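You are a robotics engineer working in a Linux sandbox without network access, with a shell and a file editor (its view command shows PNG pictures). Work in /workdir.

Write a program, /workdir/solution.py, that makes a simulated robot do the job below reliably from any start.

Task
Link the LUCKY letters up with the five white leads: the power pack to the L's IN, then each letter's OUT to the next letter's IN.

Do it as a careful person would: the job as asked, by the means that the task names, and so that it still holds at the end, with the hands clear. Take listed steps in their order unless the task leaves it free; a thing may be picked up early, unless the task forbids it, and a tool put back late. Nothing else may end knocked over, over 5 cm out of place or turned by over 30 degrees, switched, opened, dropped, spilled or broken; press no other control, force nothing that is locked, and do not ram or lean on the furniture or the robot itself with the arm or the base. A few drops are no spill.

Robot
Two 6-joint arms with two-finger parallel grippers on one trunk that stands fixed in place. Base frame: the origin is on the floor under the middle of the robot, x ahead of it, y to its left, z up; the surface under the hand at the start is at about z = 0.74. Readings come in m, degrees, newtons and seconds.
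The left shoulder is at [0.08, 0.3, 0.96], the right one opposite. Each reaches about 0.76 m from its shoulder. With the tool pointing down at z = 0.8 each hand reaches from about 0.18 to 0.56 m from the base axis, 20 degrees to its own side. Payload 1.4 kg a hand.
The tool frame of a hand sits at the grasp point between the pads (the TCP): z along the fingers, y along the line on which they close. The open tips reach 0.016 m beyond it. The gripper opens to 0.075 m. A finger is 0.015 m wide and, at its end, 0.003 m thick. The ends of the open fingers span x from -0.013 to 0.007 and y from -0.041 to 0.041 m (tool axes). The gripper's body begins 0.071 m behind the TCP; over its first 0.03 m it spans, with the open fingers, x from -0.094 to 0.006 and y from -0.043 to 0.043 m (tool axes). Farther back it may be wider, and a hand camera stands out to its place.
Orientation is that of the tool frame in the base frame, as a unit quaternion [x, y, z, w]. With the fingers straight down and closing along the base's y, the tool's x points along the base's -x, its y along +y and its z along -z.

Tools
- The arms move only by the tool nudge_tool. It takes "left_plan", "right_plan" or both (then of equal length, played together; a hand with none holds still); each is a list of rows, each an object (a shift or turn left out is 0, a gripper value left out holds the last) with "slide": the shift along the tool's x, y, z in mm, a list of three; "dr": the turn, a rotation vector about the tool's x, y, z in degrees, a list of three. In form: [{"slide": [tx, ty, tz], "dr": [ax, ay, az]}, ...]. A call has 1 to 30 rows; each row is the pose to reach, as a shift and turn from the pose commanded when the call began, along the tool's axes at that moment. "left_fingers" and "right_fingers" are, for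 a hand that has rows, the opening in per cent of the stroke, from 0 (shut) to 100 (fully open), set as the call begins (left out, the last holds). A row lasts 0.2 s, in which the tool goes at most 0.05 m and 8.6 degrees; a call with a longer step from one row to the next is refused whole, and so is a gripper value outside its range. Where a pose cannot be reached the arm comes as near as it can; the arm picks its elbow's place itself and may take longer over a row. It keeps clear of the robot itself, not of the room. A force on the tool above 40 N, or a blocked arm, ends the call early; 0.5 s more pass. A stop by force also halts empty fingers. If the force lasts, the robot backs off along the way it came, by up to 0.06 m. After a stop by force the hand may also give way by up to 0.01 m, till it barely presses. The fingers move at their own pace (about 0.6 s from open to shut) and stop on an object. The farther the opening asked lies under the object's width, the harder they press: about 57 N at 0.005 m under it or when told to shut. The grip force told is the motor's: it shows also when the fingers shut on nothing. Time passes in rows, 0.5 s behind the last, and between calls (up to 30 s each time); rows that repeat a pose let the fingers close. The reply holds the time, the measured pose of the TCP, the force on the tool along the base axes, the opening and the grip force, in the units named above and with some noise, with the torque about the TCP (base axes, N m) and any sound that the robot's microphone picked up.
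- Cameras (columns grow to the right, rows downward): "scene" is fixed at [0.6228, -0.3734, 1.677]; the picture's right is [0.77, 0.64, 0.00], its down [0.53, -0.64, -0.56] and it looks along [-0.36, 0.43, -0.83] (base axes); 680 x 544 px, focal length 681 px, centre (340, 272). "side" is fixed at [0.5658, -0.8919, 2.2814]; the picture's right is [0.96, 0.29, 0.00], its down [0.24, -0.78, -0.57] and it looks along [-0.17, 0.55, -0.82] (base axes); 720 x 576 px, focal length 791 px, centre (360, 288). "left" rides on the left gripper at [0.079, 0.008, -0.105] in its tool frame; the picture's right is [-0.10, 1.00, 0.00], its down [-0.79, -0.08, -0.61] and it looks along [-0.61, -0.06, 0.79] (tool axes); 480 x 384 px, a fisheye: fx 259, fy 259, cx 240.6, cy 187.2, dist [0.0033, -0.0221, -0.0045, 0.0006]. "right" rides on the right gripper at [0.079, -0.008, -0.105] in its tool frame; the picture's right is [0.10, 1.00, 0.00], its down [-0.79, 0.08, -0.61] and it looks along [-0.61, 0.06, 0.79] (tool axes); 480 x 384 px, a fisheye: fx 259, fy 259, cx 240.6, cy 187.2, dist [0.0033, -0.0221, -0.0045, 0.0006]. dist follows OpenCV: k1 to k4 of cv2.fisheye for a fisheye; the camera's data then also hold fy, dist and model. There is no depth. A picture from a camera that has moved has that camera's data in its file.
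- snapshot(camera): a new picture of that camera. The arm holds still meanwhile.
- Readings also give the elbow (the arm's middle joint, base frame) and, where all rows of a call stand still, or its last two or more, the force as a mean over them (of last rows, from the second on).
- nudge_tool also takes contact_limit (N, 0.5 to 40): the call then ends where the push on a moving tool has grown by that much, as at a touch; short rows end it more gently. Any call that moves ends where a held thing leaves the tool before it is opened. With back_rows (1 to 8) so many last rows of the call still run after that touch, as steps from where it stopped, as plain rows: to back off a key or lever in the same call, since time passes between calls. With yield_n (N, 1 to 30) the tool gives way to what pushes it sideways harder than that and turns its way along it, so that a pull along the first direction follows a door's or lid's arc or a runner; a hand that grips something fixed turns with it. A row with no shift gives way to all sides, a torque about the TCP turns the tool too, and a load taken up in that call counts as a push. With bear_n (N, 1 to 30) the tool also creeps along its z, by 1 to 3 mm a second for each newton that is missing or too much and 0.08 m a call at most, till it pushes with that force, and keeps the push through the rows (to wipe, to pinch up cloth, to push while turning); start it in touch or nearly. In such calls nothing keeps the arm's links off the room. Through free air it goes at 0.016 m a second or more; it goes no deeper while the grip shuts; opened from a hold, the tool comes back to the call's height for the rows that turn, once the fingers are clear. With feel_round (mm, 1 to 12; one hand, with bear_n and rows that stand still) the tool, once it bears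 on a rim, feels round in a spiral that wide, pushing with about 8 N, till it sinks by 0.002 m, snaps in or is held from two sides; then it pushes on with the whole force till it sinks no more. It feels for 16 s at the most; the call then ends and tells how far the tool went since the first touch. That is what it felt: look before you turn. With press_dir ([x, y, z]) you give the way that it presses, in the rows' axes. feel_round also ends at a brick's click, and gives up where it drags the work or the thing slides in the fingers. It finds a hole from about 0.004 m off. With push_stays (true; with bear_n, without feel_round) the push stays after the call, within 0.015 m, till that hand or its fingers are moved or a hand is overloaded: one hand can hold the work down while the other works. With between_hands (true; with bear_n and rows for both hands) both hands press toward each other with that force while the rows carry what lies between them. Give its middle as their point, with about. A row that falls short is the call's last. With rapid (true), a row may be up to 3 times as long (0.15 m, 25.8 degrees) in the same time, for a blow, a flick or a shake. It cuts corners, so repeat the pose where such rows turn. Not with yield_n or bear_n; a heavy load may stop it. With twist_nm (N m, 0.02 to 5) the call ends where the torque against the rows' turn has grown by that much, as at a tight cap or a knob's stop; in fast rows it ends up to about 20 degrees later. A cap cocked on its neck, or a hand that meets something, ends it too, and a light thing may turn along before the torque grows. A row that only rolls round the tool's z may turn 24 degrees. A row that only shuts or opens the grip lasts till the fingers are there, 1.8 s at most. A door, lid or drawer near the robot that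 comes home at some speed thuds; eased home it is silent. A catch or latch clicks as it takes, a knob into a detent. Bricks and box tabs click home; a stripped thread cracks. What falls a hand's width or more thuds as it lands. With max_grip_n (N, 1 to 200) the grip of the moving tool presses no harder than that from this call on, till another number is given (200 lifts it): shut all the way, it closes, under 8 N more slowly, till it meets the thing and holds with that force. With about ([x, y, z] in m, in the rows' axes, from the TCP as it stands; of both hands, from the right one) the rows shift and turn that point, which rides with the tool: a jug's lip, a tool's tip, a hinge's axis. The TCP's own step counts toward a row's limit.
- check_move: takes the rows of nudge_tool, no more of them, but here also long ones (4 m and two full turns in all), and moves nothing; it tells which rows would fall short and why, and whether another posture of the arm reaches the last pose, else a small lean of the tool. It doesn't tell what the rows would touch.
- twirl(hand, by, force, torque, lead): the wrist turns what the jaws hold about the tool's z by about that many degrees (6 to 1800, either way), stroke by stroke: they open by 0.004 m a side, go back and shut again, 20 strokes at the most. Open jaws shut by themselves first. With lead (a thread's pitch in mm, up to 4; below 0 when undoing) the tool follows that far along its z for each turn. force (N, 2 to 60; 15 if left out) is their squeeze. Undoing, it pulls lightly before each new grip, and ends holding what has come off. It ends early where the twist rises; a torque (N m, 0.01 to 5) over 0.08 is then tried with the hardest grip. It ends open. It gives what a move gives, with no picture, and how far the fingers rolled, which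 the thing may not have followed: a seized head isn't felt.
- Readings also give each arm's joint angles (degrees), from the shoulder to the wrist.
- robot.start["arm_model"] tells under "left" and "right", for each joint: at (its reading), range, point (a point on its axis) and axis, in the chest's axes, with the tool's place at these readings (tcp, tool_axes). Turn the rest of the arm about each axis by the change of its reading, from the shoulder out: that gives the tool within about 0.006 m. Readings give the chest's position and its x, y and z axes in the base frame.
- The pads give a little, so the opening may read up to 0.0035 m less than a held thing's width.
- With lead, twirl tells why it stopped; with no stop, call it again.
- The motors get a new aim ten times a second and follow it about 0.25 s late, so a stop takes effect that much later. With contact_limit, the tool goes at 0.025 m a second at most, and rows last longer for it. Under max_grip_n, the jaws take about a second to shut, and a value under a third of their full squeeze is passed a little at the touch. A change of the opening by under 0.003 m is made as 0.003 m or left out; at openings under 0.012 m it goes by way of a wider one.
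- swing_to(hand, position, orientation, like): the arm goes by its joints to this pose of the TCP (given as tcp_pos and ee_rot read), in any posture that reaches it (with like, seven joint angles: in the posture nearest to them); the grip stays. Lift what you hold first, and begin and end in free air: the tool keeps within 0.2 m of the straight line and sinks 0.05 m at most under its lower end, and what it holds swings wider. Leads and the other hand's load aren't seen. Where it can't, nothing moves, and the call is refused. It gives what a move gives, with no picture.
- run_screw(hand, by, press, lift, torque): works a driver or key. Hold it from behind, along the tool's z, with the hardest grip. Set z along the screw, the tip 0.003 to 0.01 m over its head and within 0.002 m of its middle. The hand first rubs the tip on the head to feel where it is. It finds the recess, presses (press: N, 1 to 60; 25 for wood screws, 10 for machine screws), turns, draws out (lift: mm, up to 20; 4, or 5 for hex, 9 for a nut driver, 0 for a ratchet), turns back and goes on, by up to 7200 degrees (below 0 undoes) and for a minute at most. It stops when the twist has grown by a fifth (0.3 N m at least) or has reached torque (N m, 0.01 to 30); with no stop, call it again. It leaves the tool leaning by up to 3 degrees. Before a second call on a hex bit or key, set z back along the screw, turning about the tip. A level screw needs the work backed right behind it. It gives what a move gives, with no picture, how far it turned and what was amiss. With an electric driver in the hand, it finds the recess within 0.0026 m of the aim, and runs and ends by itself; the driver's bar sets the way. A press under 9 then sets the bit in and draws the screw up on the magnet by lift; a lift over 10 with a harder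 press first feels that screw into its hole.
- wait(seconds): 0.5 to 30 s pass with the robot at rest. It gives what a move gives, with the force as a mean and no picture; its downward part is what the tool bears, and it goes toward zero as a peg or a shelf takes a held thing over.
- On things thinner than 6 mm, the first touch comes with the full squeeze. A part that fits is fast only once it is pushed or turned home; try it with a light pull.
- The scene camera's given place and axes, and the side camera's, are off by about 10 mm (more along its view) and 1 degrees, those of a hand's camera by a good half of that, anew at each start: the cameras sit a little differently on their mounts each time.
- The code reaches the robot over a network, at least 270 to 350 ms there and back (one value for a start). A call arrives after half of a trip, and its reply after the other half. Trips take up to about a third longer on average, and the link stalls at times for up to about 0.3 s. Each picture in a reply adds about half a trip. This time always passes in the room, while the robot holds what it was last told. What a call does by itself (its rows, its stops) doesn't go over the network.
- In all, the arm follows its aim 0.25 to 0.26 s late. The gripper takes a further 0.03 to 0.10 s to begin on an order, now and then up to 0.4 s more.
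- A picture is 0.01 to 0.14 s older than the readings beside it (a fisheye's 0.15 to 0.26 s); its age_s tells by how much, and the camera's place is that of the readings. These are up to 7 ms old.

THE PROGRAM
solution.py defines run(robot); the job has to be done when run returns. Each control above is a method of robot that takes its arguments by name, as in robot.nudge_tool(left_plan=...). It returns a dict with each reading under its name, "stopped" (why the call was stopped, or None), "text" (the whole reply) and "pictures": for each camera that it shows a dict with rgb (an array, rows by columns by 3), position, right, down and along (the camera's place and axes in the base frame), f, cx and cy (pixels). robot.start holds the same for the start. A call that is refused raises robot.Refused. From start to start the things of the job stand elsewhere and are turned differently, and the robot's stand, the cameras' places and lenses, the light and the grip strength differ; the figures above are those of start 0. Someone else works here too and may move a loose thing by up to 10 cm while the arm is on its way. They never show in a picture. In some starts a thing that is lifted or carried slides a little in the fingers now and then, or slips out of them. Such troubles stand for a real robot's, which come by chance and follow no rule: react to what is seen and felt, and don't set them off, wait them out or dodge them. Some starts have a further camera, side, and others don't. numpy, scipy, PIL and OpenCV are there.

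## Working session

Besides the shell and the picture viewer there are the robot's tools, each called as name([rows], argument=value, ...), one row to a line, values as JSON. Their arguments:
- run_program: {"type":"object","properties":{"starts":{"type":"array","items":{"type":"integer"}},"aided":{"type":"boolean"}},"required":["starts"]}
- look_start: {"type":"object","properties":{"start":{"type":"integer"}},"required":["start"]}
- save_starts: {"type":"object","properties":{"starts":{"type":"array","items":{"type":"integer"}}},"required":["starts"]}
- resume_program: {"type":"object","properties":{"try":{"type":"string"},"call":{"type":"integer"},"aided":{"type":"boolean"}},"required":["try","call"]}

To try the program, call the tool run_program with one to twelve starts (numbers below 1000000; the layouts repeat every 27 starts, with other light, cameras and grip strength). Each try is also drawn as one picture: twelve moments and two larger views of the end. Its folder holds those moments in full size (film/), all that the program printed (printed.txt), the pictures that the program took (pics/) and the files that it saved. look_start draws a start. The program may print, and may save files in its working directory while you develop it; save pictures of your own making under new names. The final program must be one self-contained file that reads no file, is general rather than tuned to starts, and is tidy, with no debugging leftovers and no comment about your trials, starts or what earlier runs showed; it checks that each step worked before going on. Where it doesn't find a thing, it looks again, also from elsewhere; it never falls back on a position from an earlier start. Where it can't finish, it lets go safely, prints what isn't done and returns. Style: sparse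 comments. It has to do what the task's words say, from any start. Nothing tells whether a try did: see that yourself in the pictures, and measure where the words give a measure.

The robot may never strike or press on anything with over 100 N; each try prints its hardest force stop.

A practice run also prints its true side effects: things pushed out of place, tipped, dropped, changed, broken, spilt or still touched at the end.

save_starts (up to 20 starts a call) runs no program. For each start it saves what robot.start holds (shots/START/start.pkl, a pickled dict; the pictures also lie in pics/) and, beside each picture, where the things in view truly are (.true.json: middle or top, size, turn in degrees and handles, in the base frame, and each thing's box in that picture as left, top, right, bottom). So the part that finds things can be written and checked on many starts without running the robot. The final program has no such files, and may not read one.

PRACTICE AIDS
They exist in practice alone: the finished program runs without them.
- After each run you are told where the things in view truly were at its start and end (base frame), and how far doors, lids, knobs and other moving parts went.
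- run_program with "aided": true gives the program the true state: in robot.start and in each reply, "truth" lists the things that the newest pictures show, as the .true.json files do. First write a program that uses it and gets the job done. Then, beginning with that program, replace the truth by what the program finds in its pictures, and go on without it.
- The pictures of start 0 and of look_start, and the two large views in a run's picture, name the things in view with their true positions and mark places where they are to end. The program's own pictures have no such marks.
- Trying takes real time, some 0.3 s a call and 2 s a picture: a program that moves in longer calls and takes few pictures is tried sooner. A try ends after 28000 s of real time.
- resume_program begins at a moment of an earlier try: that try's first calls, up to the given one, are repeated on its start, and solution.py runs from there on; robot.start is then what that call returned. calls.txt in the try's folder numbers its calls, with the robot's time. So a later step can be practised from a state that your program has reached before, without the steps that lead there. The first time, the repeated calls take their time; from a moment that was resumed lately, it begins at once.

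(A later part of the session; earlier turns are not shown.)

```bash
cd /workdir && cat job.py
```

```text
from hand import *
from itertools import product
log = lambda *a: None  # DBG
note = lambda *a: None  # DBG

TILT = np.radians(46)
PINCH = np.array([-0.001, 0, 0.0115])
OPENING = 31
NAMES = ["power pack", "L", "U", "C", "K", "Y"]


def grasp_pose(plug, turn, tilt):
    R = attitude(plug.yaw + turn, tilt)
    return plug.front - plug.axis * 0.012 - R @ PINCH, R


class Hold:
    """A plug between the fingers: its front and axis in the tool's frame."""

    def __init__(self, hand, plug, view):
        self.hand = hand
        middle, self.axis = (plug.middle - view.tcp) @ view.axes * [1, 0, 1], unit(plug.axis @ view.axes * [1, 0, 1])
        self.front = middle + self.axis * BODY / 2

    def firm(self):
        return 0.0085 < self.hand.gap < 0.0128

    def check(self):
        """Look at the plug again; false if it has left the fingers or no longer sits in them well."""
        view = self.hand.look()
        if not self.firm():
            log('   gap', self.hand.gap)  # DBG
            return False
        frame = view.axes @ np.array([self.axis, [0, 1, 0], np.cross(self.axis, [0, 1, 0])]).T
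        spread = np.array([1e-4, 0.002, 0.002, 0.001, 0.04, 0.01])
        front, axis, quality = fit_plug(view, view.tcp + view.axes @ self.front, frame[:, 0], spread, (4, 2, 1.5), frame, True)
        free = fit_plug(view, front, axis, spread + [0.005, 0, 0, 0, 0, 0], (2, 1.5), frame, True)  # DBG
        log('   held', (front - view.tcp) @ view.axes * 1000, np.degrees([np.arctan2(*(axis @ view.axes)[[0, 2]]), (axis @ view.axes)[1]]), 'q %.2f gap %.1f along %.1f rings %d' % (quality, self.hand.gap * 1000, (free[0] - front) @ axis * 1000, len(view.rings)))  # DBG
        if quality > 0.5:
            self.front, self.axis = (front - view.tcp) @ view.axes, axis @ view.axes
        return quality > 0.5

    @property
    def tilt(self):
        """The lean of the tool that holds the plug level."""
        return np.pi / 2 + np.arctan2(self.axis[0], self.axis[2])

    def tip(self):
        p, R = self.hand.pose()
        return p + R @ (self.front + self.axis * PIN)


class Job:
    def __init__(self, robot):
        self.survey = Survey()
        self.hands = [Hand(robot, side, self.survey) for side in ("left", "right")]
        self.seated = set()

    def use(self, hand):
        for other in self.hands:
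            if other is not hand:
                self.park(other)
        return hand

    def park(self, hand):
        if not hand.parked:
            hand.parked = hand.travel(np.array([0.3, 0.3 * hand.sign, 0.9]), attitude(0, 0))

    def calibrate(self):
        stations = np.array([(32, 30, 87, 0, -10), (30, 15, 87, 0, -10), (30, 2, 86, -15, 5), (33, -5, 85, -20, 38),
                             (31, 10, 85, 25, 30), (36, 20, 85, -20, 38), (33, 27, 85, 10, 35), (30, 29, 88, 0, 0)])
        for shift in ((0, 0, 0), (2, -3, 1), (-1, -1, 3)):
            for hand in self.hands:
                self.use(hand)
                for x, y, z, yaw, tilt in stations + np.r_[shift, 0, 0]:
                    R = attitude(np.radians(yaw * hand.sign), np.radians(tilt))
                    hand.travel(np.array([x, y * hand.sign, z]) / 100, R, 100)
                    self.survey.views.append(hand.look())
                views = [v for v in self.survey.views if v.side == hand.side]
                tips = find_fingertips(views)
                if tips is not None:
                    self.survey.tips[hand.side] = views[0], tips
            if self.survey.find_row() and len(self.survey.tips) == 2:
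                log('row', self.survey.trials, self.survey.x[30:] * 1000, *['\n    %s %s' % (np.degrees(x[:9]), x[9:] * 1000) for x in (self.survey.x[:15], self.survey.x[15:30])])  # DBG
                return True
            log('ROW not found', getattr(self.survey, 'trials', None), list(self.survey.tips))  # DBG
        return False

    def look_round(self, ys):
        """Map the table at these places along the row; returns the map and the plugs on it, paired."""
        survey, views = self.survey, []
        for y in np.clip(ys, survey.sockets()[-1, 1] - 0.08, survey.sockets()[0, 1] + 0.08):
            hand = self.use(self.hands[int(y < 0)])
            for x, z, tilt in ((survey.x[30] - 0.105, 0.89, 15), (survey.x[30] - 0.2, 0.91, -3)):
                hand.travel(np.array([x, y, z]), attitude(0, np.radians(tilt)), 0)
                views.append(hand.look())
        table = TableMap(views, survey.x[30])
        plugs = [p for p in (self.inspect(k, views) for k in range(10)) if p]
        raised = [p.middle for p in plugs] + [survey.sockets()[k] - survey.inward * BODY / 2 for k in self.seated]
        plugs += [p for p in table.lying_plugs()
                  if all(np.linalg.norm(p.middle - table.shadow(P, p.middle)) > 0.013 for P in raised)]
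        table.pair(plugs)
        note(table, plugs)  # DBG
        return table, plugs

    def inspect(self, k, views):
        """The plug in socket k, if there is one in view; notes whether it is home."""
        socket, inward = self.survey.sockets()[k], self.survey.inward
        near = [v for v in views if v.shows(socket - np.outer([0, 0.03], inward)).all() and abs(v.pos[1] - socket[1]) < 0.16]
        spread = np.array([0.005, 0.001, 0.0003, 0.01, 0.03, 0.05])
        for view in sorted(near, key=lambda v: np.linalg.norm(v.pos - socket))[:2]:
            fits = [fit_plug(view, socket - inward * out, inward, spread, (3, 2, 1.5)) for out in (0.001, 0.005)]
            front, axis, quality = max(fits, key=lambda f: f[2])
            out = (socket - front) @ inward
            if quality > 0.45: log('  socket', k, 'out %.1f q %.2f' % (out * 1000, quality), (front - socket)[1:] * 1000, 'dy %.2f' % (view.pos[1] - socket[1]))  # DBG
            if quality > 0.6 and out < PIN and abs((front - socket) @ self.survey.along) < 0.003:
                (self.seated.add if out < 0.0015 else self.seated.discard)(k)
                return Plug(front, inward, k)
        if any(k in v.rings for v in near):
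            self.seated.discard(k)
        return None

    def take(self, hand, plug, turn, tilt):
        """Come down on a plug, looking on the way, and shut the fingers on it."""
        lying = plug.socket is None
        p, R = grasp_pose(plug, turn, tilt)
        if not self.use(hand).travel(p + UP * 0.055, R, OPENING):
            return None
        for height, along in ((0.022, 0.0015), (0.004, 0.0007)):
            view = hand.look()
            if lying and not plug.refit(view, along, 0.0007, (9, 5, 3, 2, 1.5)):
                log('  LOST at', height, plug.last)  # DBG
                return None
            log('  refit', *getattr(plug, 'last', ()))  # DBG
            p, R = grasp_pose(plug, turn, tilt)
            if not hand.move(p + UP * height, R, 0.008, 2):
                return None
            for _ in range(3):
                off = hand.pose()[0] - p
                if abs(off @ R[:, 1]) < 0.0025 and np.linalg.norm(off[:2]) < 0.005:
                    break
                if not hand.step(p + UP * max(off[2], height), R):
                    return None
        for _ in range(5):
            if not hand.step(p - UP * 0.0008 * lying, R):
                return None
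            off = hand.pose()[0] - p
            log('  down', off * 1000, hand.force)  # DBG
            if abs(off[2]) < 0.001 and abs(off @ plug.axis) < 0.0018 and abs(off @ R[:, 1]) < 0.003:
                break
        view = hand.look()
        if lying:
            plug.refit(view, 0.0005, 0.001, (4, 2, 1.5))
            log('  refit', *plug.last)  # DBG
        hold = Hold(hand, plug, view)
        hand.send([hand.aim] * 2, 0)
        log('  shut', hold.front * 1000, hand.gap)  # DBG
        return hold if hold.firm() else None

    def let_go(self, hand):
        hand.send([hand.q] * 2, OPENING + 6)
        p, R = hand.pose()
        hand.move(np.r_[min(p[0], self.survey.x[30] - 0.024), p[1], p[2] + 0.03], R, 0.01)

    def carry(self, hold, p, R):
        """Lift the plug over the others and bring the tool above a pose."""
        hand, (here, now) = hold.hand, hold.hand.pose()
        lift = np.r_[min(here[0], self.survey.x[30] - 0.05), here[1], here[2] + 0.038]
        return hand.move(lift, now, 0.008) and hand.move(np.r_[p[:2], lift[2]], R, 0.014, 2) and hold.firm()

    def put_down(self, hold):
        hand = hold.hand
        p, R = hand.pose()
        if hand.gap > 0.003:
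            p[0] = min(p[0], self.survey.x[30] - 0.06)
            hand.move(p, R, 0.008)
            hand.move(np.r_[p[:2], TABLE + PLUG_R + 0.001 - (R @ PINCH)[2]], R, 0.008, 2)
        self.let_go(hand)

    def miss(self, hold, k):
        """How deep the pin's tip is in a socket, and how it lies off the socket's axis."""
        off = hold.tip() - self.survey.sockets()[k]
        depth = off @ self.survey.inward
        log('  tip', np.r_[depth, off[1:]] * 1000, hold.hand.force)  # DBG
        return depth, off - depth * self.survey.inward

    def facing(self, hold, k, out):
        R = attitude(self.survey.yaw, hold.tilt)
        return self.survey.sockets()[k] - self.survey.inward * out - R @ (hold.front + hold.axis * PIN), R

    def creep(self, hold, k):
        """Go on along the axis till the pin bears; false if it strays."""
        hand = hold.hand
        first, off = self.miss(hold, k)
        for gone in np.arange(0.003, 0.02, 0.003):
            shift = hand.slide(0.003 * self.survey.inward - 0.5 * off)
            if not hand.send([hand.aim + shift * t for t in (0.4, 0.8, 1)]) or not hold.check():
                return False
            depth, off = self.miss(hold, k)
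            if np.linalg.norm(off) > 0.0016:
                return False
            if depth < first + gone - 0.0028 or depth > 0.005:
                break
        return True

    def press(self, hold, k, enough=PIN + 0.001):
        """Push straight in with a growing force, which the soft joints get as a lead on their aims."""
        hand, inward = hold.hand, self.survey.inward
        slide, lead = hand.slide(inward), hand.chain.jacobian(hand.q, hold.tip())[:3].T @ inward / hand.STIFFNESS
        first = depth = self.miss(hold, k)[0]
        rest, inside = hand.q + np.clip(slide / 1.5, -1, 1) * hand.FRICTION, False
        for force in (2, 5, 9, 13, 17, 20, 23, 25):
            log('  press', force)  # DBG
            if not hand.send([rest + slide * (depth - first) + lead * force] * 2) or not hold.check():
                break
            last, (depth, off) = depth, self.miss(hold, k)
            if force < 10 and np.linalg.norm(off) > 0.002:
                break
            inside = force > 5
            if np.linalg.norm(hand.force) > 35 or (inside and depth > enough and depth < last + 0.0012):
                break
        hand.send([(hand.aim + hand.q) / 2, hand.q, hand.q])
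        return inside and hold.firm()

    def plug_in(self, hold, k):
        hand = hold.hand
        if not (hold.check() and self.carry(hold, *self.facing(hold, k, 0.022)) and hold.check()
                and hand.move(*self.facing(hold, k, 0.016), 0.008) and hold.check()):
            return False
        goal = hand.joints(*self.facing(hold, k, 0.005))
        for gain in (0.9,) + (0.6,) * 9:
            log('  run up')  # DBG
            if abs(hold.tilt - TILT) > np.radians(7) or not hand.run_up(goal, self.survey.inward) or not hold.check():
                return False
            off = self.miss(hold, k)[1]
            goal = goal - gain * hand.slide(off)
            if np.linalg.norm(off) < 0.0012 and self.creep(hold, k) and self.press(hold, k):
                return True
        return False

    def direct(self, plug, k):
        """The arm and the turn of the grasp from which a plug can go straight into socket k."""
        seat = grasp_pose(Plug(self.survey.sockets()[k], self.survey.inward), 0, TILT)
        turns = np.radians([0, -10, 10, -20, 20, -28, 28] if plug.socket is None else [0])
        ways = [(hand.strain(*grasp_pose(plug, turn, TILT)) + hand.strain(*seat) + 2 * abs(turn), hand, turn)
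                for hand, turn in product(self.hands, turns)]
        strain, hand, turn = min(ways, key=lambda w: w[0])
        log('direct', k, plug.front * 1000, 'yaw %.0f' % np.degrees(plug.yaw), hand.side, 'turn %.0f strain %.2f' % (np.degrees(turn), strain))  # DBG
        return (hand, turn) if np.isfinite(strain) else None

    def detour(self, table, plug, k):
        """The arm, turn, tilt and free spot for first laying a plug in front of socket k."""
        survey, spots, ways = self.survey, [], []
        for out, shift, yaw in product(np.arange(0.06, 0.14, 0.015), np.arange(-0.16, 0.17, 0.02), (0, -0.6, 0.6, -1.3, 1.3)):
            front = survey.sockets()[k] - survey.inward * out + survey.along * shift
            spot = Plug(np.r_[front[:2], TABLE + PLUG_R], heading(yaw))
            spots.append((8 * out + 10 * abs(shift) + 2 * abs(yaw) + 6 * table.crowding(spot, 0), spot))
        spots.sort(key=lambda s: s[0])
        for hand, tilt, turn in product(self.hands, np.radians([30, 15, 0, -15]), np.radians([0, -20, 20, 180])):
            p, R = grasp_pose(plug, turn, tilt)
            strain = hand.strain(p, R) + 2 * abs(np.sin(turn))
            for cost, spot in spots if np.isfinite(strain) else ():
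                if ways and strain + cost > min(w[0] for w in ways):
                    break
                end = grasp_pose(spot, turn, tilt)
                if np.linalg.norm(rotvec(R.T @ end[1])) < 2.4 and np.isfinite(hand.strain(*end)):
                    ways.append((strain + cost, hand, turn, tilt, spot))
                    break
        return min(ways, key=lambda w: w[0])[1:] if ways else None

    def handle(self, table, plug, k):
        """One go at bringing a plug to socket k; false if no arm can take it."""
        way = self.direct(plug, k)
        if way:
            hand, turn = way
            hold = self.take(hand, plug, turn, TILT)
            if hold and plug.socket is not None:
                self.press(hold, k, np.inf)
            if hold and plug.socket is None and not self.plug_in(hold, k):
                log('FAILED', k)  # DBG
                self.put_down(hold)
            else:
                self.let_go(hand)
            return True
        way = plug.socket is None and self.detour(table, plug, k)
        if not way:
            log('NO WAY')  # DBG
            return False
        hand, turn, tilt, spot = way
        log('DETOUR', hand.side, np.degrees([turn, tilt, spot.yaw]), spot.front * 1000)  # DBG
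        hold = self.take(hand, plug, turn, tilt)
        if hold:
            self.carry(hold, *grasp_pose(spot, turn, tilt))
            self.put_down(hold)
        else:
            self.let_go(hand)
        return True

    def choose(self, table, plugs, n):
        """The plug to handle next for link n, and its socket."""
        ends, sockets = (2 * n, 2 * n + 1), self.survey.sockets()
        inside = [p for p in plugs if p.socket in ends]
        for plug in inside:
            if plug.socket not in self.seated:
                return plug, plug.socket
        if inside:
            mate = inside[0].mate
            return (mate, sum(ends) - inside[0].socket) if mate and mate.socket is None else None
        free = [p for p in plugs if p.socket is None and p.mate and p.mate.socket is None]
        if not free or self.seated & set(ends):
            return None
        first = max(free, key=lambda p: (p.middle + p.mate.middle) @ [0.3, 1, 0])
        lead = sorted((first, first.mate), key=lambda p: -p.middle[1])

        def cost(plug, k, side):
            apart = sockets[k] - plug.mate.front
            return np.linalg.norm(apart[:2]) + 2 * max(0, 0.05 - side * apart[1]) + 0.5 * table.crowding(plug)

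        return min(zip(lead, ends, (1, -1)), key=lambda c: cost(*c))[:2]

    def link(self, n):
        y, lost = self.survey.sockets()[2 * n:2 * n + 2, 1].mean(), 0
        for _ in range(12):
            table, plugs = self.look_round(y + np.array([[0], [0.07, -0.07], [0.2, 0.03, -0.14]][lost]))
            if {2 * n, 2 * n + 1} <= self.seated:
                log('LINK', n, [(p.socket, p.mate and p.mate.socket) for p in plugs if p.socket is not None])  # DBG
                return True
            choice = self.choose(table, plugs, n)
            lost = 0 if choice and self.handle(table, *choice) else lost + 1
            if lost > 2:
                break
        return False

    def work(self):
        if not self.calibrate():
            return print("Not done: the sockets were not found.")
        for n in range(5):
            if not self.link(n):
                print(f"Not done: {NAMES[n]} to {NAMES[n + 1]}.")
        for hand in self.hands:
            self.park(hand)
```

```bash
cd /workdir && cat rec.py t6.py hv.py pc.py a4.py mont.py; ls runs; ls runs/013_start0 | head -50; ls shots | head -40; nproc
```

```text
"""dev: recording proxy"""
import pickle,copy,numpy as np,core
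np.set_printoptions(suppress=True,linewidth=200,precision=2)
class Rec:
    def __init__(s,robot):
        s.robot=robot;s.start=robot.start;s.Refused=robot.Refused;s.calls=[];s.f=open('out.txt','w');s.views=[];s.n=0;s.last=robot.start;s.keep={}
        o=core.View.__init__
        def init(v,*a): o(v,*a);v.call=s.n;v.truth=s.last.get('truth');s.views.append(v)
        core.View.__init__=init
    def __getattr__(s,k):
        def call(**kw):
            r=getattr(s.robot,k)(**kw)
            s.n+=1
            s.last=r;s.calls.append((k,kw,{a:b for a,b in r.items() if a!='pictures'}))
            if r.get('stopped'): s.log('STOP',r['stopped'][:110])
            if 'out of reach' in r.get('text',''): s.log('SHORT',r['text'][r['text'].find('out of reach'):].split('\n')[0][45:150])
            return r
        return call
    def log(s,*a): print('[%d]'%s.n,*a,file=s.f,flush=True)
    def dump(s,**kw):
        for v in s.views: v.rgb=v.white=None;v.lens={a:b for a,b in v.lens.items() if a!='rgb'}
        pickle.dump(dict(calls=s.calls,views=s.views,start={a:b for a,b in s.start.items() if a!='pictures'},**kw,**s.keep),open('log.pkl','wb'))
def load(d):
    import glob,cv2
    L=pickle.load(open(d+'/log.pkl','rb'));F=[f for f in sorted(glob.glob(d+'/pics/*.png'),key=lambda f:int(f.split('/')[-1].split('_')[0])) if not f.split('/')[-1].startswith('000') and f.endswith(('left.png','right.png'))]
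    for v,f in zip(L['views'],F): v.file=f
    return L
def fill(v):
    import cv2
    if v.rgb is None:
        v.rgb=cv2.imread(v.file)[...,::-1].copy();v.white=v.rgb[...,2]-np.float32(.45)*v.rgb[...,0]
    return v
from load import *
from mont import mont
import time
def draw(T,P):
    im=cv2.cvtColor((T.white*200+T.seen*40).astype(np.uint8),cv2.COLOR_GRAY2BGR)
    c=lambda p:tuple(np.round(T.cells(p)[::-1]).astype(int))
    for i,p in enumerate(P):
        cv2.arrowedLine(im,c(p.front-p.axis*BODY),c(p.front+p.axis*PIN),(0,0,255) if p.socket is None else (255,0,255),1);cv2.putText(im,'%.2f'%getattr(p,'score',0),c(p.front+p.axis*.02),0,.35,(0,255,0))
        if p.mate is not None and P.index(p.mate)>i:
            cv2.line(im,c(p.middle),c(p.mate.middle),(255,200,0));cv2.putText(im,'%.0f/%.0f %d'%(T.costs[i,P.index(p.mate)],np.sort(T.costs[i])[1],T.length[id(p),id(p.mate)]),c(p.middle/2+p.mate.middle/2+[-.03,-.03,0]),0,.4,(0,255,255))
    return im
if __name__=='__main__':
  ims=[]
  for s in(0,1,2,3,7,9):
    S,V=pickle.load(open(f'cal{s}.pkl','rb'))
    t=time.time();T=TableMap(V[:5]+V[21:26],S.x[30]);t1=time.time();P=T.lying_plugs();t2=time.time();T.pair(P);print(t1-t,t2-t1,time.time()-t2)
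    ims.append(draw(T,P))
  mont(ims,'v/a.png',2,.8)
"""dev: crop views at given calls, with the fitted outline"""
import rec,sys,numpy as np,cv2
from core import *
from mont import mont
def crop(v,z=4,box=(170,95,310,215)):
    rec.fill(v);x0,y0,x1,y1=box;im=np.clip(v.rgb[y0:y1,x0:x1,::-1]*1.15,0,255).astype(np.uint8)
    im=cv2.resize(im,None,fx=z,fy=z,interpolation=cv2.INTER_CUBIC)
    if hasattr(v,'last'):
        P,n,e,w=v.last
        for uv,nn,ee,ww in zip(v.project(P),n,e,w):
            c=((uv-[x0,y0]+.5)*z).round().astype(int);cv2.circle(im,tuple(c.tolist()),1,(0,255,0) if ww>.5 and abs(ee)<.9 else (0,0,255),-1)
    cv2.putText(im,str(v.call),(5,15),0,.5,(0,255,255));return im
if __name__=='__main__':
    L=rec.load(sys.argv[1]);V={v.call:v for v in L['views']}
    mont([crop(V[int(c)],3,(180,110,310,230)) for c in sys.argv[2:]],'v/a.png',3,1)
import rec,sys,numpy as np
from core import *
L=rec.load(sys.argv[1]);C=L['calls']
for i in range(int(sys.argv[2]),int(sys.argv[3])+1):
    k,kw,r=C[i-1]
    if k!='nudge_tool': continue
    s='left' if 'left_plan' in kw else 'right';R=Rotation.from_quat(r[s+'_ee_rot']).as_matrix();row=kw[s+'_plan'][-1]
    print(i,s[0],len(kw[s+'_plan']),np.array(r[s+'_tcp_pos'])*1000,np.degrees(rotvec(R@attitude(0,np.radians(46)).T)).round(1),'F',r[s+'_ft_force'],'gap',r[s+'_finger_gap'],r[s+'_joint angles'],'row',np.round(row['slide']),np.round(row['dr']))
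import rec,numpy as np,cv2
from core import *
L=rec.load('runs/013_start0');S=L['S'];V=L['views']
res=.0004
def grid(P,w,h):
    i,j=np.mgrid[-int(h/res):int(h/res)+1,-int(w/res):int(w/res)+1]*res
    return P+i[...,None]*UP+j[...,None]*S.along
T={};ims=[];src={}
for k,P in enumerate(S.sockets()):
    G=grid(P+UP*.016,.018,.0075)
    vs=[v for v in S.views if k in v.rings and rec.fill(v).shows(G[::6,::6]).all()]
    v=max(vs,key=lambda v:unit(P-v.pos)@S.inward/np.linalg.norm(P-v.pos));src[k]=v
    T[k]=v.sample(v.white,G);ims.append(v.sample(v.rgb,grid(P+UP*.008,.024,.022))[::-1]);print(k,len(vs),(P-v.pos).round(2))
cv2.imwrite('v/a.png',cv2.resize(np.vstack([np.hstack(ims[:5]),np.hstack(ims[5:])])[...,::-1],None,fx=2,fy=2))
D=[]
for v in V[:300:2]:
    rec.fill(v)
    for k in v.rings:
        P=S.sockets()[k];G=grid(P+UP*.016,.018+.006,.0075+.006)
        if not v.shows(grid(P+UP*.016,.018,.0075)[::6,::6]).all() or np.linalg.norm(P-v.pos)>.33: continue
        m=cv2.matchTemplate(v.sample(v.white,G),T[k],cv2.TM_CCOEFF_NORMED);a,b=np.unravel_index(m[1:-1,1:-1].argmax(),m[1:-1,1:-1].shape);a+=1;b+=1
        dz=(a+peak_offset(*m[a-1:a+2,b])-(m.shape[0]-1)/2)*res;dy=(b+peak_offset(*m[a,b-1:b+2])-(m.shape[1]-1)/2)*res
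        r=v.hit(v.rings[k],P,S.inward)-P;r0=src[k].hit(src[k].rings[k],P,S.inward)-P
        t=lambda v:np.array([(P-v.pos)@S.along,(P+UP*.016-v.pos)[2]])/((P-v.pos)@S.inward)
        D.append([m.max(),dy-(r-r0)@S.along,dz-(r-r0)[2],*(t(v)-t(src[k]))])
    v.rgb=v.white=None
D=np.array(D);print(len(D),np.percentile(D[:,0],[5,25,50]));D=D[D[:,0]>.8]
for i in(0,1):
    c=np.polyfit(D[:,3+i],D[:,1+i]*1000,1);print(c,np.std(D[:,1+i]*1000-np.polyval(c,D[:,3+i])),np.std(D[:,1+i]*1000))
import sys,cv2,numpy as np
def mont(files,out,cols,scale=1.0,labels=None):
    ims=[cv2.imread(f) if isinstance(f,str) else f for f in files]
    ims=[cv2.resize(i,None,fx=scale,fy=scale,interpolation=cv2.INTER_AREA if scale<1 else cv2.INTER_CUBIC) for i in ims]
    h=max(i.shape[0] for i in ims); w=max(i.shape[1] for i in ims)
    rows=(len(ims)+cols-1)//cols
    M=np.zeros((rows*h,cols*w,3),np.uint8)
    for k,i in enumerate(ims):
        if i.ndim==2: i=cv2.cvtColor(i,cv2.COLOR_GRAY2BGR)
        r,c=divmod(k,cols); M[r*h:r*h+i.shape[0],c*w:c*w+i.shape[1]]=i
        t=labels[k] if labels else (files[k][-22:] if isinstance(files[k],str) else str(k))
        cv2.putText(M,str(t),(c*w+3,r*h+14),0,0.45,(0,255,255),1)
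    cv2.imwrite(out,M)
if __name__=='__main__':
    mont(sys.argv[4:],sys.argv[1],int(sys.argv[2]),float(sys.argv[3]))
003_start0
004_start0
005_start0
006_start0
006_start1
006_start2
006_start3
006_start7
006_start9
007_start0
008_start0
009_start0
010_start0
011_start0
012_start0
013_start0
calls.txt
film
film.png
log.pkl
map00.png
map01.png
map02.png
map03.png
map04.png
map05.png
map06.png
map07.png
map08.png
map09.png
map10.png
map11.png
map12.png
map13.png
map14.png
map15.png
map16.png
map17.png
map18.png
map19.png
map20.png
map21.png
map22.png
map23.png
map24.png
map25.png
map26.png
map27.png
map28.png
map29.png
map30.png
map31.png
out.txt
pics
printed.txt
solution.py
0
1
10
11
12
13
14
15
16
17
18
19
2
20
21
22
23
24
25
26
3
4
5
6
7
8
9
2
```

```bash
cd /workdir && head -c 9000 runs/013_start0/out.txt
```

```text
[33] row (np.int64(87), 87, 87) [464.16 358.63   1.26] 
    [ 0.57  0.65  0.18  1.81  1.67 -2.12 -0.29  0.09 -0.  ] [1.98 2.74 3.79 1.36 1.16 1.36] 
    [ 0.03  0.74  0.18  0.88 -0.61  6.13 -0.6  -0.2  -0.14] [ 2.34  5.73 11.34 -1.36 -1.16  2.83]
[38] MAP 0 (392,300,6)>4 (380,210,-23)>2 (365,163,-20)>1 (330,84,-8) (387,347,6)>0
[38] direct 0 [386.96 347.35 746.11] yaw 6 left turn 0 strain 0.80
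[41]   refit [-0.41  0.16  0.37] 1.0
[44]   refit [-0.44  0.08  0.03] 1.0
[47]   down [-2.54  1.24 -0.52] [ 1.  -1.1  5.2]
[48]   down [ 2.23 -0.34  0.35] [-1.1  1.1  4. ]
[49]   down [ 1.42  1.03 -0.24] [1.3 0.2 4.6]
[50]   refit [ 0.05 -0.03 -0.22] 0.8169006
[51]   shut [-7.33  0.   18.93] 0.0109
[52]    held [-6.8   0.2  19.43] [-42.6   -0.21] q 0.85 gap 10.9 along -3.1 rings 4
[55]    held [-6.77 -0.28 19.45] [-42.96  -0.39] q 0.66 gap 10.8 along -3.2 rings 3
[57]    held [-6.39  0.44 19.79] [-43.06  -0.7 ] q 0.97 gap 11.1 along -2.6 rings 3
[57]   run up
[59]    held [-6.69 -0.06 19.5 ] [-43.41  -0.56] q 0.93 gap 11.1 along -4.6 rings 3
[59]   tip [-5.41  0.74 -0.03] [-4.6  0.3  3.2]
[59]   tip [-5.41  0.74 -0.03] [-4.6  0.3  3.2]
[61]    held [-6.71 -0.03 19.47] [-43.79  -0.31] q 0.87 gap 10.9 along -3.0 rings 3
[61]   tip [-3.26  0.19 -1.2 ] [-5.4  0.6  2.3]
[63]    held [-6.69  0.36 19.48] [-43.42   0.01] q 0.90 gap 10.9 along -3.5 rings 3
[63]   tip [ 0.04 -0.44 -0.05] [-4.7  1.   1.9]
[65]    held [-6.52  0.27 19.63] [-43.13   0.  ] q 0.93 gap 11.1 along -2.2 rings 3
[65]   tip [ 1.77 -0.24  0.12] [-5.6 -0.6  3.2]
[67]    held [-6.49  0.07 19.64] [-43.37  -0.08] q 0.93 gap 10.9 along -3.1 rings 3
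[67]   tip [ 2.88 -0.26  0.18] [-7.9 -1.5  6.4]
[67]   tip [ 2.88 -0.26  0.18] [-7.9 -1.5  6.4]
[67]   press 2
[69]    held [-6.68  0.18 19.46] [-43.05  -0.12] q 0.90 gap 11.1 along -2.6 rings 3
[69]   tip [ 3.13 -0.18  0.1 ] [-6.3 -1.   4.5]
[69]   press 5
[71]    held [-6.42 -0.02 19.68] [-43.4    0.08] q 0.90 gap 11.1 along -3.2 rings 3
[71]   tip [ 3.68 -0.29  0.21] [-7.2 -1.2  3.3]
[71]   press 9
[73]    held [-6.54  0.03 19.56] [-43.26  -0.07] q 1.00 gap 11.1 along -3.3 rings 3
[73]   tip [ 4.41 -0.55  0.2 ] [-9.4 -0.3  3. ]
[73]   press 13
[75]    held [-6.49  0.09 19.6 ] [-43.26  -0.21] q 0.90 gap 10.9 along -3.4 rings 2
[75]   tip [ 5.5  -0.64  0.2 ] [-16.7  -1.    3.3]
[75]   press 17
[77]    held [-6.57  0.31 19.5 ] [-42.87  -0.13] q 1.00 gap 11.1 along -2.3 rings 2
[77]   tip [ 6.34 -0.74  0.16] [-20.6  -0.2   3.6]
[77]   press 20
[79]    held [-6.65  0.23 19.42] [-43.29  -0.03] q 0.97 gap 10.9 along -3.0 rings 2
[79]   tip [ 9.1  -0.68  0.32] [-22.7  -1.5   2.2]
[79]   press 23
[81]    held [-6.51  0.25 19.54] [-43.24  -0.05] q 0.93 gap 11.1 along -3.0 rings 2
[81]   tip [11.45 -0.86  0.32] [-25.5  -2.    2.9]
[81]   press 25
[83]    held [-6.71  0.1  19.35] [-43.27  -0.23] q 0.97 gap 11.1 along -4.0 rings 2
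[83]   tip [11.8 -0.9  0.3] [-28.9  -1.4   2.2]
[91]   socket 0 out -0.6 q 1.00 [-0.35  0.21] dy -0.03
[91] MAP 1 S0(465,358,0)>1 (405,281,-30)>0 (380,210,-22)>4 (331,84,-10) (362,166,-21)>2
[91] direct 1 [405.12 281.42 746.09] yaw -30 left turn 0 strain 0.66
[94]   refit [-1.16  0.5   0.17] 1.0
[97]   refit [-0.47  0.29 -0.19] 0.88971734
[99]   down [-0.09 -0.4  -0.05] [ 1.3 -0.6  3.6]
[100]   refit [-0.07  0.44  0.18] 0.68350405
[101]   shut [-8.48  0.   19.96] 0.0111
[102]    held [-8.19  0.19 20.23] [-44.15   0.05] q 0.85 gap 11.1 along -1.6 rings 3
[105]    held [-8.22  0.27 20.19] [-43.98   0.08] q 0.77 gap 11.1 along -3.3 rings 4
[107]    held [-8.16  0.17 20.24] [-43.74   0.2 ] q 0.93 gap 11.1 along -2.6 rings 3
[107]   run up
[109]    held [-7.65  0.19 20.72] [-43.62   0.33] q 0.90 gap 11.1 along -2.7 rings 3
[109]   tip [-4.99 -1.7  -1.15] [-5.  -1.   3.9]
[109]   run up
[111]    held [-7.71  0.21 20.65] [-43.71   0.49] q 0.97 gap 11.1 along -3.0 rings 3
[111]   tip [-5.15 -2.02  0.14] [-3.2 -0.9  3.1]
[111]   run up
[113]    held [-7.8   0.23 20.54] [-43.97   0.58] q 0.93 gap 11.1 along -2.1 rings 3
[113]   tip [-5.02 -0.52 -0.79] [-4.  -1.2  2.2]
[113]   tip [-5.02 -0.52 -0.79] [-4.  -1.2  2.2]
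[115]    held [-7.79  0.61 20.54] [-43.99   0.87] q 0.97 gap 11.1 along -1.4 rings 3
[115]   tip [-2.2   0.16 -0.97] [-4.6 -0.4  3.2]
[117]    held [-7.98  0.44 20.34] [-43.59   0.9 ] q 0.97 gap 11.1 along -2.0 rings 3
[117]   tip [0.49 0.56 0.02] [-4.8 -1.1  3.9]
[119]    held [-7.84  0.7  20.47] [-43.59   1.03] q 0.93 gap 11.1 along -2.1 rings 3
[119]   tip [ 1.2   0.57 -0.1 ] [-6.6 -0.8  4.4]
[121]    held [-7.95  0.7  20.35] [-43.55   1.01] q 0.93 gap 11.1 along -1.5 rings 3
[121]   tip [ 2.26  0.45 -0.17] [-8.6  0.1  7. ]
[121]   tip [ 2.26  0.45 -0.17] [-8.6  0.1  7. ]
[121]   press 2
[123]    held [-7.91  0.74 20.37] [-43.76   0.93] q 0.97 gap 11.1 along -1.9 rings 3
[123]   tip [2.25 0.4  0.08] [-6.  -0.2  5.3]
[123]   press 5
[125]    held [-8.17  0.39 20.13] [-43.74   0.69] q 0.97 gap 11.1 along -1.2 rings 3
[125]   tip [2.43 0.24 0.23] [-8.3  0.6  2.9]
[125]   press 9
[127]    held [-7.78  0.21 20.48] [-43.69   0.73] q 0.97 gap 11.1 along -1.4 rings 3
[127]   tip [2.88 0.22 0.18] [-10.2   0.2   2.4]
[127]   press 13
[129]    held [-7.87  0.3  20.38] [-43.66   0.63] q 0.97 gap 11.1 along -2.2 rings 3
[129]   tip [4.23 0.21 0.2 ] [-15.3   1.5   3.4]
[129]   press 17
[131]    held [-7.99  0.52 20.26] [-43.7    0.83] q 0.97 gap 11.1 along -1.4 rings 3
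[131]   tip [6.64 0.37 0.19] [-18.7   0.8   2.2]
[131]   press 20
[133]    held [-7.73  0.35 20.49] [-43.48   1.06] q 0.97 gap 11.1 along -2.2 rings 2
[133]   tip [9.38 0.4  0.19] [-23.1   0.4   1.8]
[133]   press 23
[135]    held [-7.77  0.72 20.46] [-43.82   1.02] q 0.93 gap 11.1 along -0.9 rings 2
[135]   tip [9.74 0.31 0.24] [-30.1  -0.9   4.3]
[135]   press 25
[137]    held [-7.71  0.59 20.5 ] [-43.63   1.02] q 0.97 gap 11.1 along -2.1 rings 1
[137]   tip [10.16  0.21  0.15] [-33.5   0.5   2.9]
[145]   socket 0 out -0.5 q 1.00 [-0.44  0.15] dy -0.03
[145]   socket 1 out -0.4 q 1.00 [-0.42  0.05] dy 0.05
[145] MAP 2 S0(465,358,0)>1 S1(465,275,0)>0 (380,210,-22)>3 (365,164,-20)>2 (330,85,-6)
[145] LINK 0 [(0, 1), (1, 0)]
[149]   socket 1 out -0.8 q 1.00 [-0.11  0.25] dy -0.08
[149] MAP 3 S1(465,276,0) (362,166,-22)>5 (329,89,-6)>3 (323,40,-6)>2 (314,-38,29) (380,211,-22)>1 (168,319,-90)
[149] direct 3 [362.37 165.97 746.1 ] yaw -22 left turn 0 strain 0.77
[152]   refit [-0.57  0.33  0.61] 0.96875
[155]   refit [-0.2  -0.25  0.06] 0.96875
[157]   down [-0.75  1.71 -0.21] [-0.8  0.4  7.1]
[158]   refit [-0.04  0.63 -0.05] 0.7527969
[159]   shut [-9.2   0.   20.76] 0.0107
[160]    held [-9.04  0.02 20.9 ] [-43.4    0.14] q 0.89 gap 10.7 along -3.1 rings 5
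[163]    held [-8.18  0.32 21.71] [-43.33   0.24] q 0.83 gap 10.7 along -1.7 rings 5
[165]    held [-9.21  0.08 20.73] [-43.72   0.51] q 0.97 gap 10.7 along -2.0 rings 4
[165]   run up
[167]    held [-8.95  0.26 20.97] [-44.03   0.47] q 0.87 gap 10.7 along -2.9 rings 4
[167]   tip [-5.38 -0.5  -1.29] [-5.1  2.4  2.2]
[167]   run up
[169]    held [-8.91  0.3  20.99] [-43.51   0.26] q 0.97 gap 10.7 along -2.0 rings 4
[169]   tip [-5.82 -0.65  0.33] [-4.5  0.9  3. ]
[169]   tip [-5.82 -0.65  0.33] [-4.5  0.9  3. ]
[171]    held [-9.04  0.13 20.87] [-43.72   0.25] q 0.90 gap 10.7 along -2.3 rings 4
[171]   tip [-2.24 -0.45  0.01] [-5.1  1.5  2.5]
[173]    held [-8.83  0.38 21.06] [-43.8    0.18] q 1.00 gap 10.7 along -2.6 rings 4
[173]   tip [0.56 0.05 0.05] [-5.6  1.5  2.7]
[175]    held [-8.88  0.25 21.  ] [-44.04   0.26] q 0.97 gap 10.7 along -2.5 rings 4
[175]   tip [0.97 0.13 0.05] [-8.1  1.5  5.1]
[177]    held [-8.77  0.27 21.09] [-44.08   0.31] q 1.00 gap 10.7 along -2.5 rings 4
[177]   tip [ 1.93  0.11 -0.07] [-10.1   2.6   7.2]
[177]   tip [ 1.93  0.11 -0.07] [-10.1   2.6   7.2]
[177]   press 2
[179]    held [-8.85  0.31 21.  ] [-44.19   0.4 ] q 0.97 gap 10.7 along -2.8 rings 4
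[179]   tip [2.02 0.18 0.  ] [-9.8  2.8  5.4]
[179]   press 5
[181]    held [-9.02  0.41 20.82] [-44.06   0.37] q 0.97 gap 10.7 along -2.4 rings 4
[181]   tip [2.62 0.23 0.03] [-11.1   1.5   4.6]
[181]   press 9
[183]    held [-8.98  0.28 20.85] [-44.16   0.51] q 0.97 gap 10.7 along -3.2 rings 4
[183]   tip [2.99 0.21 0.05] [-12.2   0.6   3.2]
[183]   press 13
[185]    held [-8.72  0.04 21.09] [-44.06   0.41] q 0.97 gap 10.7 along -3.0 rings 3
[185]   tip [3.59 0.22 0.05] [-17.    2.1   2.2]
[185]   press 17
[187]    held [-9.    0.39 20.81] [-44.05   0.24] q 1.00 gap 10.7 along -2.3 rings 2
[187]   tip [4.45 0.23 0.11] [-19.7   1.8   1.4]
[187]   press 20
[189]    held [-8.8   0.25 21.  ] [-44.01   0.37] q 1.00 gap 10.7 along -2.9 rings 2
[189]   tip [5.32 0.27 0.12] [-22.2   2.2   2.9]
[189]   press 23
[191]    held [-9.14  0.3  20.65] [-43.96   0.63] q 0.96 gap 10.7 along -2.8 rings 2
[191]   tip [7.13 0.47 0.23] [-26.1   2.7   1.9]
[191]   press 25
[193]    held [-8.91  0.15 20.87] [-44.01   0.71] q 0.90 gap 10.7 along -2.1 rings 2
[193]   tip [9.9  0.42 0.24] [-26.8   0.8   0.6]
[201]   socket 0 out -0.8 q 1.00 [-0.13  0.09] dy -
```

```bash
cd /workdir && grep -v "held\|  tip\|press [0-9]" runs/013_start0/out.txt | tail -n +42 | cut -c1-220 | head -150
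```

```text
[201] MAP 4 S0(465,359,0)>1 S1(465,276,0)>0 S3(465,151,0)>6 (329,89,-6)>4 (324,41,-6)>3 (314,-37,33) (399,233,35)>2
[201] direct 2 [399.12 233.16 746.1 ] yaw 35 left turn 0 strain 0.58
[204]   refit [-0.18  0.13  0.11] 1.0
[206]   refit [0.05 0.06 0.09] 0.92730224
[209]   down [-1.53  0.6   0.45] [-2.1  1.4  4.1]
[210]   refit [ 0.13 -0.86 -0.25] 1.0
[211]   shut [-9.94 -0.   20.84] 0.0111
[217]   run up
[219]   run up
[249]   socket 1 out -0.9 q 1.00 [-0.46  0.29] dy -0.08
[249]   socket 2 out -1.1 q 1.00 [-0.63 -0.03] dy -0.03
[249]   socket 3 out -0.7 q 1.00 [-0.55  0.25] dy 0.05
[249] MAP 5 S1(465,275,0) S2(465,221,0)>2 S3(465,150,0)>1 (324,40,-8)>4 (329,89,-7)>3 (315,-39,31)
[249] LINK 1 [(1, None), (2, 3), (3, 2)]
[253]   socket 2 out -1.0 q 1.00 [0.51 0.09] dy -0.15
[253]   socket 3 out -0.5 q 1.00 [0.28 0.16] dy -0.08
[253] MAP 6 S2(465,222,0)>7 S3(465,151,0) (329,90,-6)>4 (314,-36,33)>5 (324,42,-6)>2 (340,-76,33)>3 (324,-165,14) (463,159,0)>0
[253] direct 5 [323.55  41.96 746.1 ] yaw -6 left turn -28 strain 1.78
[256]   refit [ 0.28 -0.3   0.44] 0.84375
[258]   refit [-0.17 -0.02  0.26] 0.84375
[261]   down [ 2.06 -5.1   0.97] [0.4 0.6 4.1]
[262]   down [ 2.12 -2.62  1.17] [ 1.9 -2.1 -3.5]
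[263]   down [ 1.31 -1.49  1.25] [ 0.9 -2.1 -4.1]
[264]   down [ 0.22 -1.35  0.59] [ 0.2 -0.7  3.8]
[265]   refit [-0.02 -1.24  0.73] 0.48541725
[266]   shut [-8.67  0.   20.24] 0.0111
[272]   run up
[304]   socket 2 out -0.8 q 1.00 [0.08 0.07] dy -0.15
[304]   socket 3 out -0.5 q 1.00 [-0.    0.09] dy -0.08
[304]   socket 5 out 0.3 q 0.97 [-0.28  0.24] dy 0.05
[304] MAP 7 S2(465,222,0)>1 S3(465,151,0)>0 S5(464,25,0)>3 (358,123,59)>2 (340,-78,31)>5 (314,-35,33)>4 (324,-165,15)
[304] direct 4 [358.01 123.39 746.11] yaw 59 left turn -10 strain 1.17
[307]   refit [0.11 0.39 0.73] 1.0
[309]   refit [-0.21 -0.77  0.25] 1.0
[311]   down [0.   0.2  0.56] [-2.3  0.3  2.7]
[312]   refit [ 0.02 -0.22  0.01] 0.875
[313]   shut [-9.05  0.   20.18] 0.0111
[319]   run up
[321]   run up
[355]   socket 2 out -0.8 q 1.00 [-0.2   0.21] dy -0.15
[355]   socket 3 out -0.5 q 1.00 [-0.33  0.28] dy -0.08
[355]   socket 4 out -0.4 q 1.00 [-0.43  0.22] dy -0.02
[355]   socket 5 out 0.3 q 1.00 [-0.41  0.19] dy 0.05
[355] MAP 8 S2(465,221,0)>1 S3(465,150,0)>0 S4(465,96,0)>3 S5(464,25,0)>2 (314,-36,33)>5 (340,-77,32)>4 (324,-165,15)
[355] LINK 2 [(2, 3), (3, 2), (4, 5), (5, 4)]
[360]   socket 5 out -0.2 q 0.97 [-0.18  0.3 ] dy -0.09
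[360] MAP 9 S5(465,25,0) (340,-75,32)>2 (313,-34,32)>1 (323,-162,19)>4 (339,-207,18)>3 (469,33,-11)
[360] direct 6 [313.35 -34.26 746.12] yaw 32 right turn 0 strain 0.80
[363]   refit [1.39 0.09 0.83] 0.84375
[366]   refit [-0.21 -0.41  0.69] 0.96875
[368]   down [-1.09 -1.36 -0.15] [-0.7  1.4  4. ]
[369]   refit [-0.01  0.23  0.16] 0.68500745
[370]   shut [-9.01  0.   20.98] 0.0112
[376]   run up
[378]   run up
[380]   run up
[386]   run up
[420]   socket 5 out -0.2 q 1.00 [-0.36  0.4 ] dy -0.10
[420]   socket 6 out -0.7 q 1.00 [-0.26  0.25] dy -0.04
[420] MAP 10 S5(465,25,0) S6(465,-29,0)>2 (378,-120,-50)>1 (323,-162,19)>4 (339,-207,19)>3
[420] direct 7 [ 378.45 -119.54  746.1 ] yaw -50 right turn 0 strain 0.65
[423]   refit [-1.53  0.4  -0.17] 0.84375
[426]   refit [0.03 0.05 0.59] 0.8223348
[428]   down [ 0.07 -0.09  0.56] [-1.6 -2.4  2.7]
[429]   refit [-0.05  0.29 -0.08] 0.6195657
[430]   shut [-8.32  0.   20.78] 0.0111
[434] FAILED 7
[443]   socket 5 out 0.3 q 1.00 [-0.2   0.34] dy -0.10
[443]   socket 6 out -0.4 q 1.00 [-0.15  0.25] dy -0.04
[443] MAP 11 S5(464,25,0) S6(465,-29,0)>4 (323,-162,19)>3 (339,-207,19)>2 (424,-110,-24)>1
[443] direct 7 [ 423.67 -109.59  746.12] yaw -24 right turn 0 strain 0.52
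[446]   refit [-0.23  0.24  0.37] 1.0
[448]   refit [-0.35 -0.32 -0.13] 0.9666052
[450]   down [0.1  0.17 0.27] [0.  1.4 2.1]
[451]   refit [ 0.08  0.14 -0.07] 0.7098987
[452]   shut [-9.38  0.   20.16] 0.0111
[456] FAILED 7
[465]   socket 5 out 0.1 q 1.00 [-0.05  0.02] dy -0.10
[465]   socket 6 out -0.4 q 0.94 [-0.18 -0.13] dy -0.04
[465] MAP 12 S5(464,26,0) S6(465,-29,0)>4 (323,-162,19)>3 (339,-207,18)>2 (424,-113,-26)>1 (469,170,10)
[465] direct 7 [ 424.03 -112.83  746.11] yaw -26 right turn 0 strain 0.52
[468]   refit [-0.06  0.26  0.33] 1.0
[470]   refit [-0.42 -0.47 -0.22] 0.8993545
[472]   down [1.56 0.8  1.93] [-0.2  0.1  2.8]
[473]   down [-0.2  -0.83 -0.16] [-0.9 -1.3  2.2]
[474]   refit [-0.23  0.3  -0.12] 0.850816
[475]   shut [-8.78  0.   19.81] 0.0111
[479] FAILED 7
[488]   socket 5 out 0.1 q 1.00 [-0.13  0.2 ] dy -0.10
[488]   socket 6 out -0.6 q 0.94 [ 0.12 -0.06] dy -0.04
[488] MAP 13 S5(464,26,0) S6(465,-28,0)>4 (323,-162,18)>3 (339,-207,19)>2 (423,-112,-23)>1
[488] direct 7 [ 423.29 -112.2   746.1 ] yaw -23 right turn 0 strain 0.51
[491]   refit [-0.13  0.17  0.29] 1.0
[493]   refit [-0.16 -0.24 -0.08] 0.9873883
[495]   down [-0.5 -1.1 -0.1] [-1.9  0.7  4.5]
[496]   refit [-0.1   0.17 -0.23] 0.71987706
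[497]   shut [-9.3   0.   20.09] 0.0111
[501] FAILED 7
[510]   socket 5 out -0.0 q 1.00 [-0.01  0.28] dy -0.10
[510]   socket 6 out -0.4 q 0.97 [0.05 0.15] dy -0.04
[510] MAP 14 S5(465,26,0)>5 S6(465,-28,0)>4 (323,-162,19)>3 (339,-207,19)>2 (426,-111,-21)>1 (469,113,7)>0
[510] direct 7 [ 425.8  -111.33  746.11] yaw -21 right turn 0 strain 0.51
[513]   refit [-0.    0.24  0.08] 0.96875
[515]   refit [-0.23 -0.06  0.1 ] 1.0
[517]   down [-0.19  0.55  0.1 ] [-4.5 -3.9  3.2]
[518]   refit [-0.19 -0.13 -0.36] 0.837059
[519]   shut [-9.44  0.   20.03] 0.0111
[523] FAILED 7
[532]   socket 5 out -0.3 q 1.00 [-0.29  0.13] dy -0.10
[532]   socket 6 out -0.3 q 1.00 [-0.3   0.26] dy -0.04
[532] MAP 15 S5(465,25,0) S6(465,-29,0)>4 (323,-162,18)>3 (339,-207,19)>2 (426,-110,-23)>1 (467,36,12) (469,170,12)
[532] direct 7 [ 425.87 -109.84  746.11] yaw -23 right turn 0 strain 0.52
[535]   refit [-0.2   0.07  0.32] 1.0
[537]   refit [ 0.03 -0.35 -0.2 ] 1.0
[539]   down [-1.07  0.3  -0.14] [-3.6 -4.9  2.5]
[540]   refit [-0.11  0.71 -0.32] 0.7216507
[541]   shut [-9.75  0.   20.7 ] 0.0109
[545] FAILED 7
[554]   socket 5 out -0.1 q 0.94 [-0.19 -0.08] dy -0.10
[554]   socket 6 out -0.1 q 0.97 [-0.2  0.4] dy -0.04
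[554] MAP 16 S5(465,25,0) S6(465,-29,0)>4 (323,-162,19)>3 (339,-207,19)>2 (427,-109,-21)>1 (470,171,11)
[554] direct 7 [ 426.83 -108.96  746.1 ] yaw -21 right turn 0 strain 0.51
[557]   refit [-0.33 -0.03  0.34] 1.0
[559]   refit [-0.23 -0.15 -0.01] 0.9548251
[561]   down [ 0.22 -0.93  0.39] [-3.7 -3.5  3.5]
[562]   refit [-0.    0.24 -0.08] 0.808059
[563]   shut [-8.88  0.   19.83] 0.0111
[567] FAILED 7
[576]   socket 5 out -0.2 q 0.94 [-0.27  0.15] dy -0.10
[576]   socket 6 out -0.6 q 1.00 [-0.14  0.11] dy -0.04
[576] MAP 17 S5(465,25,0) S6(465,-29,0)>4 (323,-162,19)>3 (339,-207,18)>2 (425,-112,-25)>1
[576] direct 7 [ 424.96 -112.28  746.11] yaw -25 right turn 0 strain 0.52
[579]   refit [-0.15  0.    0.22] 1.0
[581]   refit [-0.48 -0.2   0.01] 0.9375
[583]   down [-0.09 -0.08  0.6 ] [-1.5 -1.7  3.5]
[584]   refit [-0.08  0.28 -0.1 ] 0.9434178
[585]   shut [-8.49  0.   20.53] 0.0111
[589] FAILED 7
[598]   socket 5 out 0.0 q 1.00 [-0.24  0.21] dy -0.10
[598]   socket 6 out -0.2 q 1.00 [-0.12  0.19] dy -0.04
[598] MAP 18 S5(465,25,0) S6(465,-28,0)>4 (323,-162,19)>3 (339,-207,19)>2 (425,-113,-25)>1
[598] direct 7 [ 424.84 -112.57  746.12] yaw -25 right turn 0 strain 0.52
[601]   refit [-0.17  0.17  0.27] 1.0
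[603]   refit [-0.21 -0.37 -0.18] 0.9375
[605]   down [0.91 0.15 2.12] [-3.9 -3.6  3.7]
[606]   down [ 0.7  -0.48  0.03] [-4.2 -2.3  3.9]
[607]   refit [-0.09  0.4  -0.08] 0.84737647
[608]   shut [-8.52  0.   19.37] 0.0109
[612] FAILED 7
[621]   socket 5 out 0.2 q 1.00 [-0.14  0.24] dy -0.10
```

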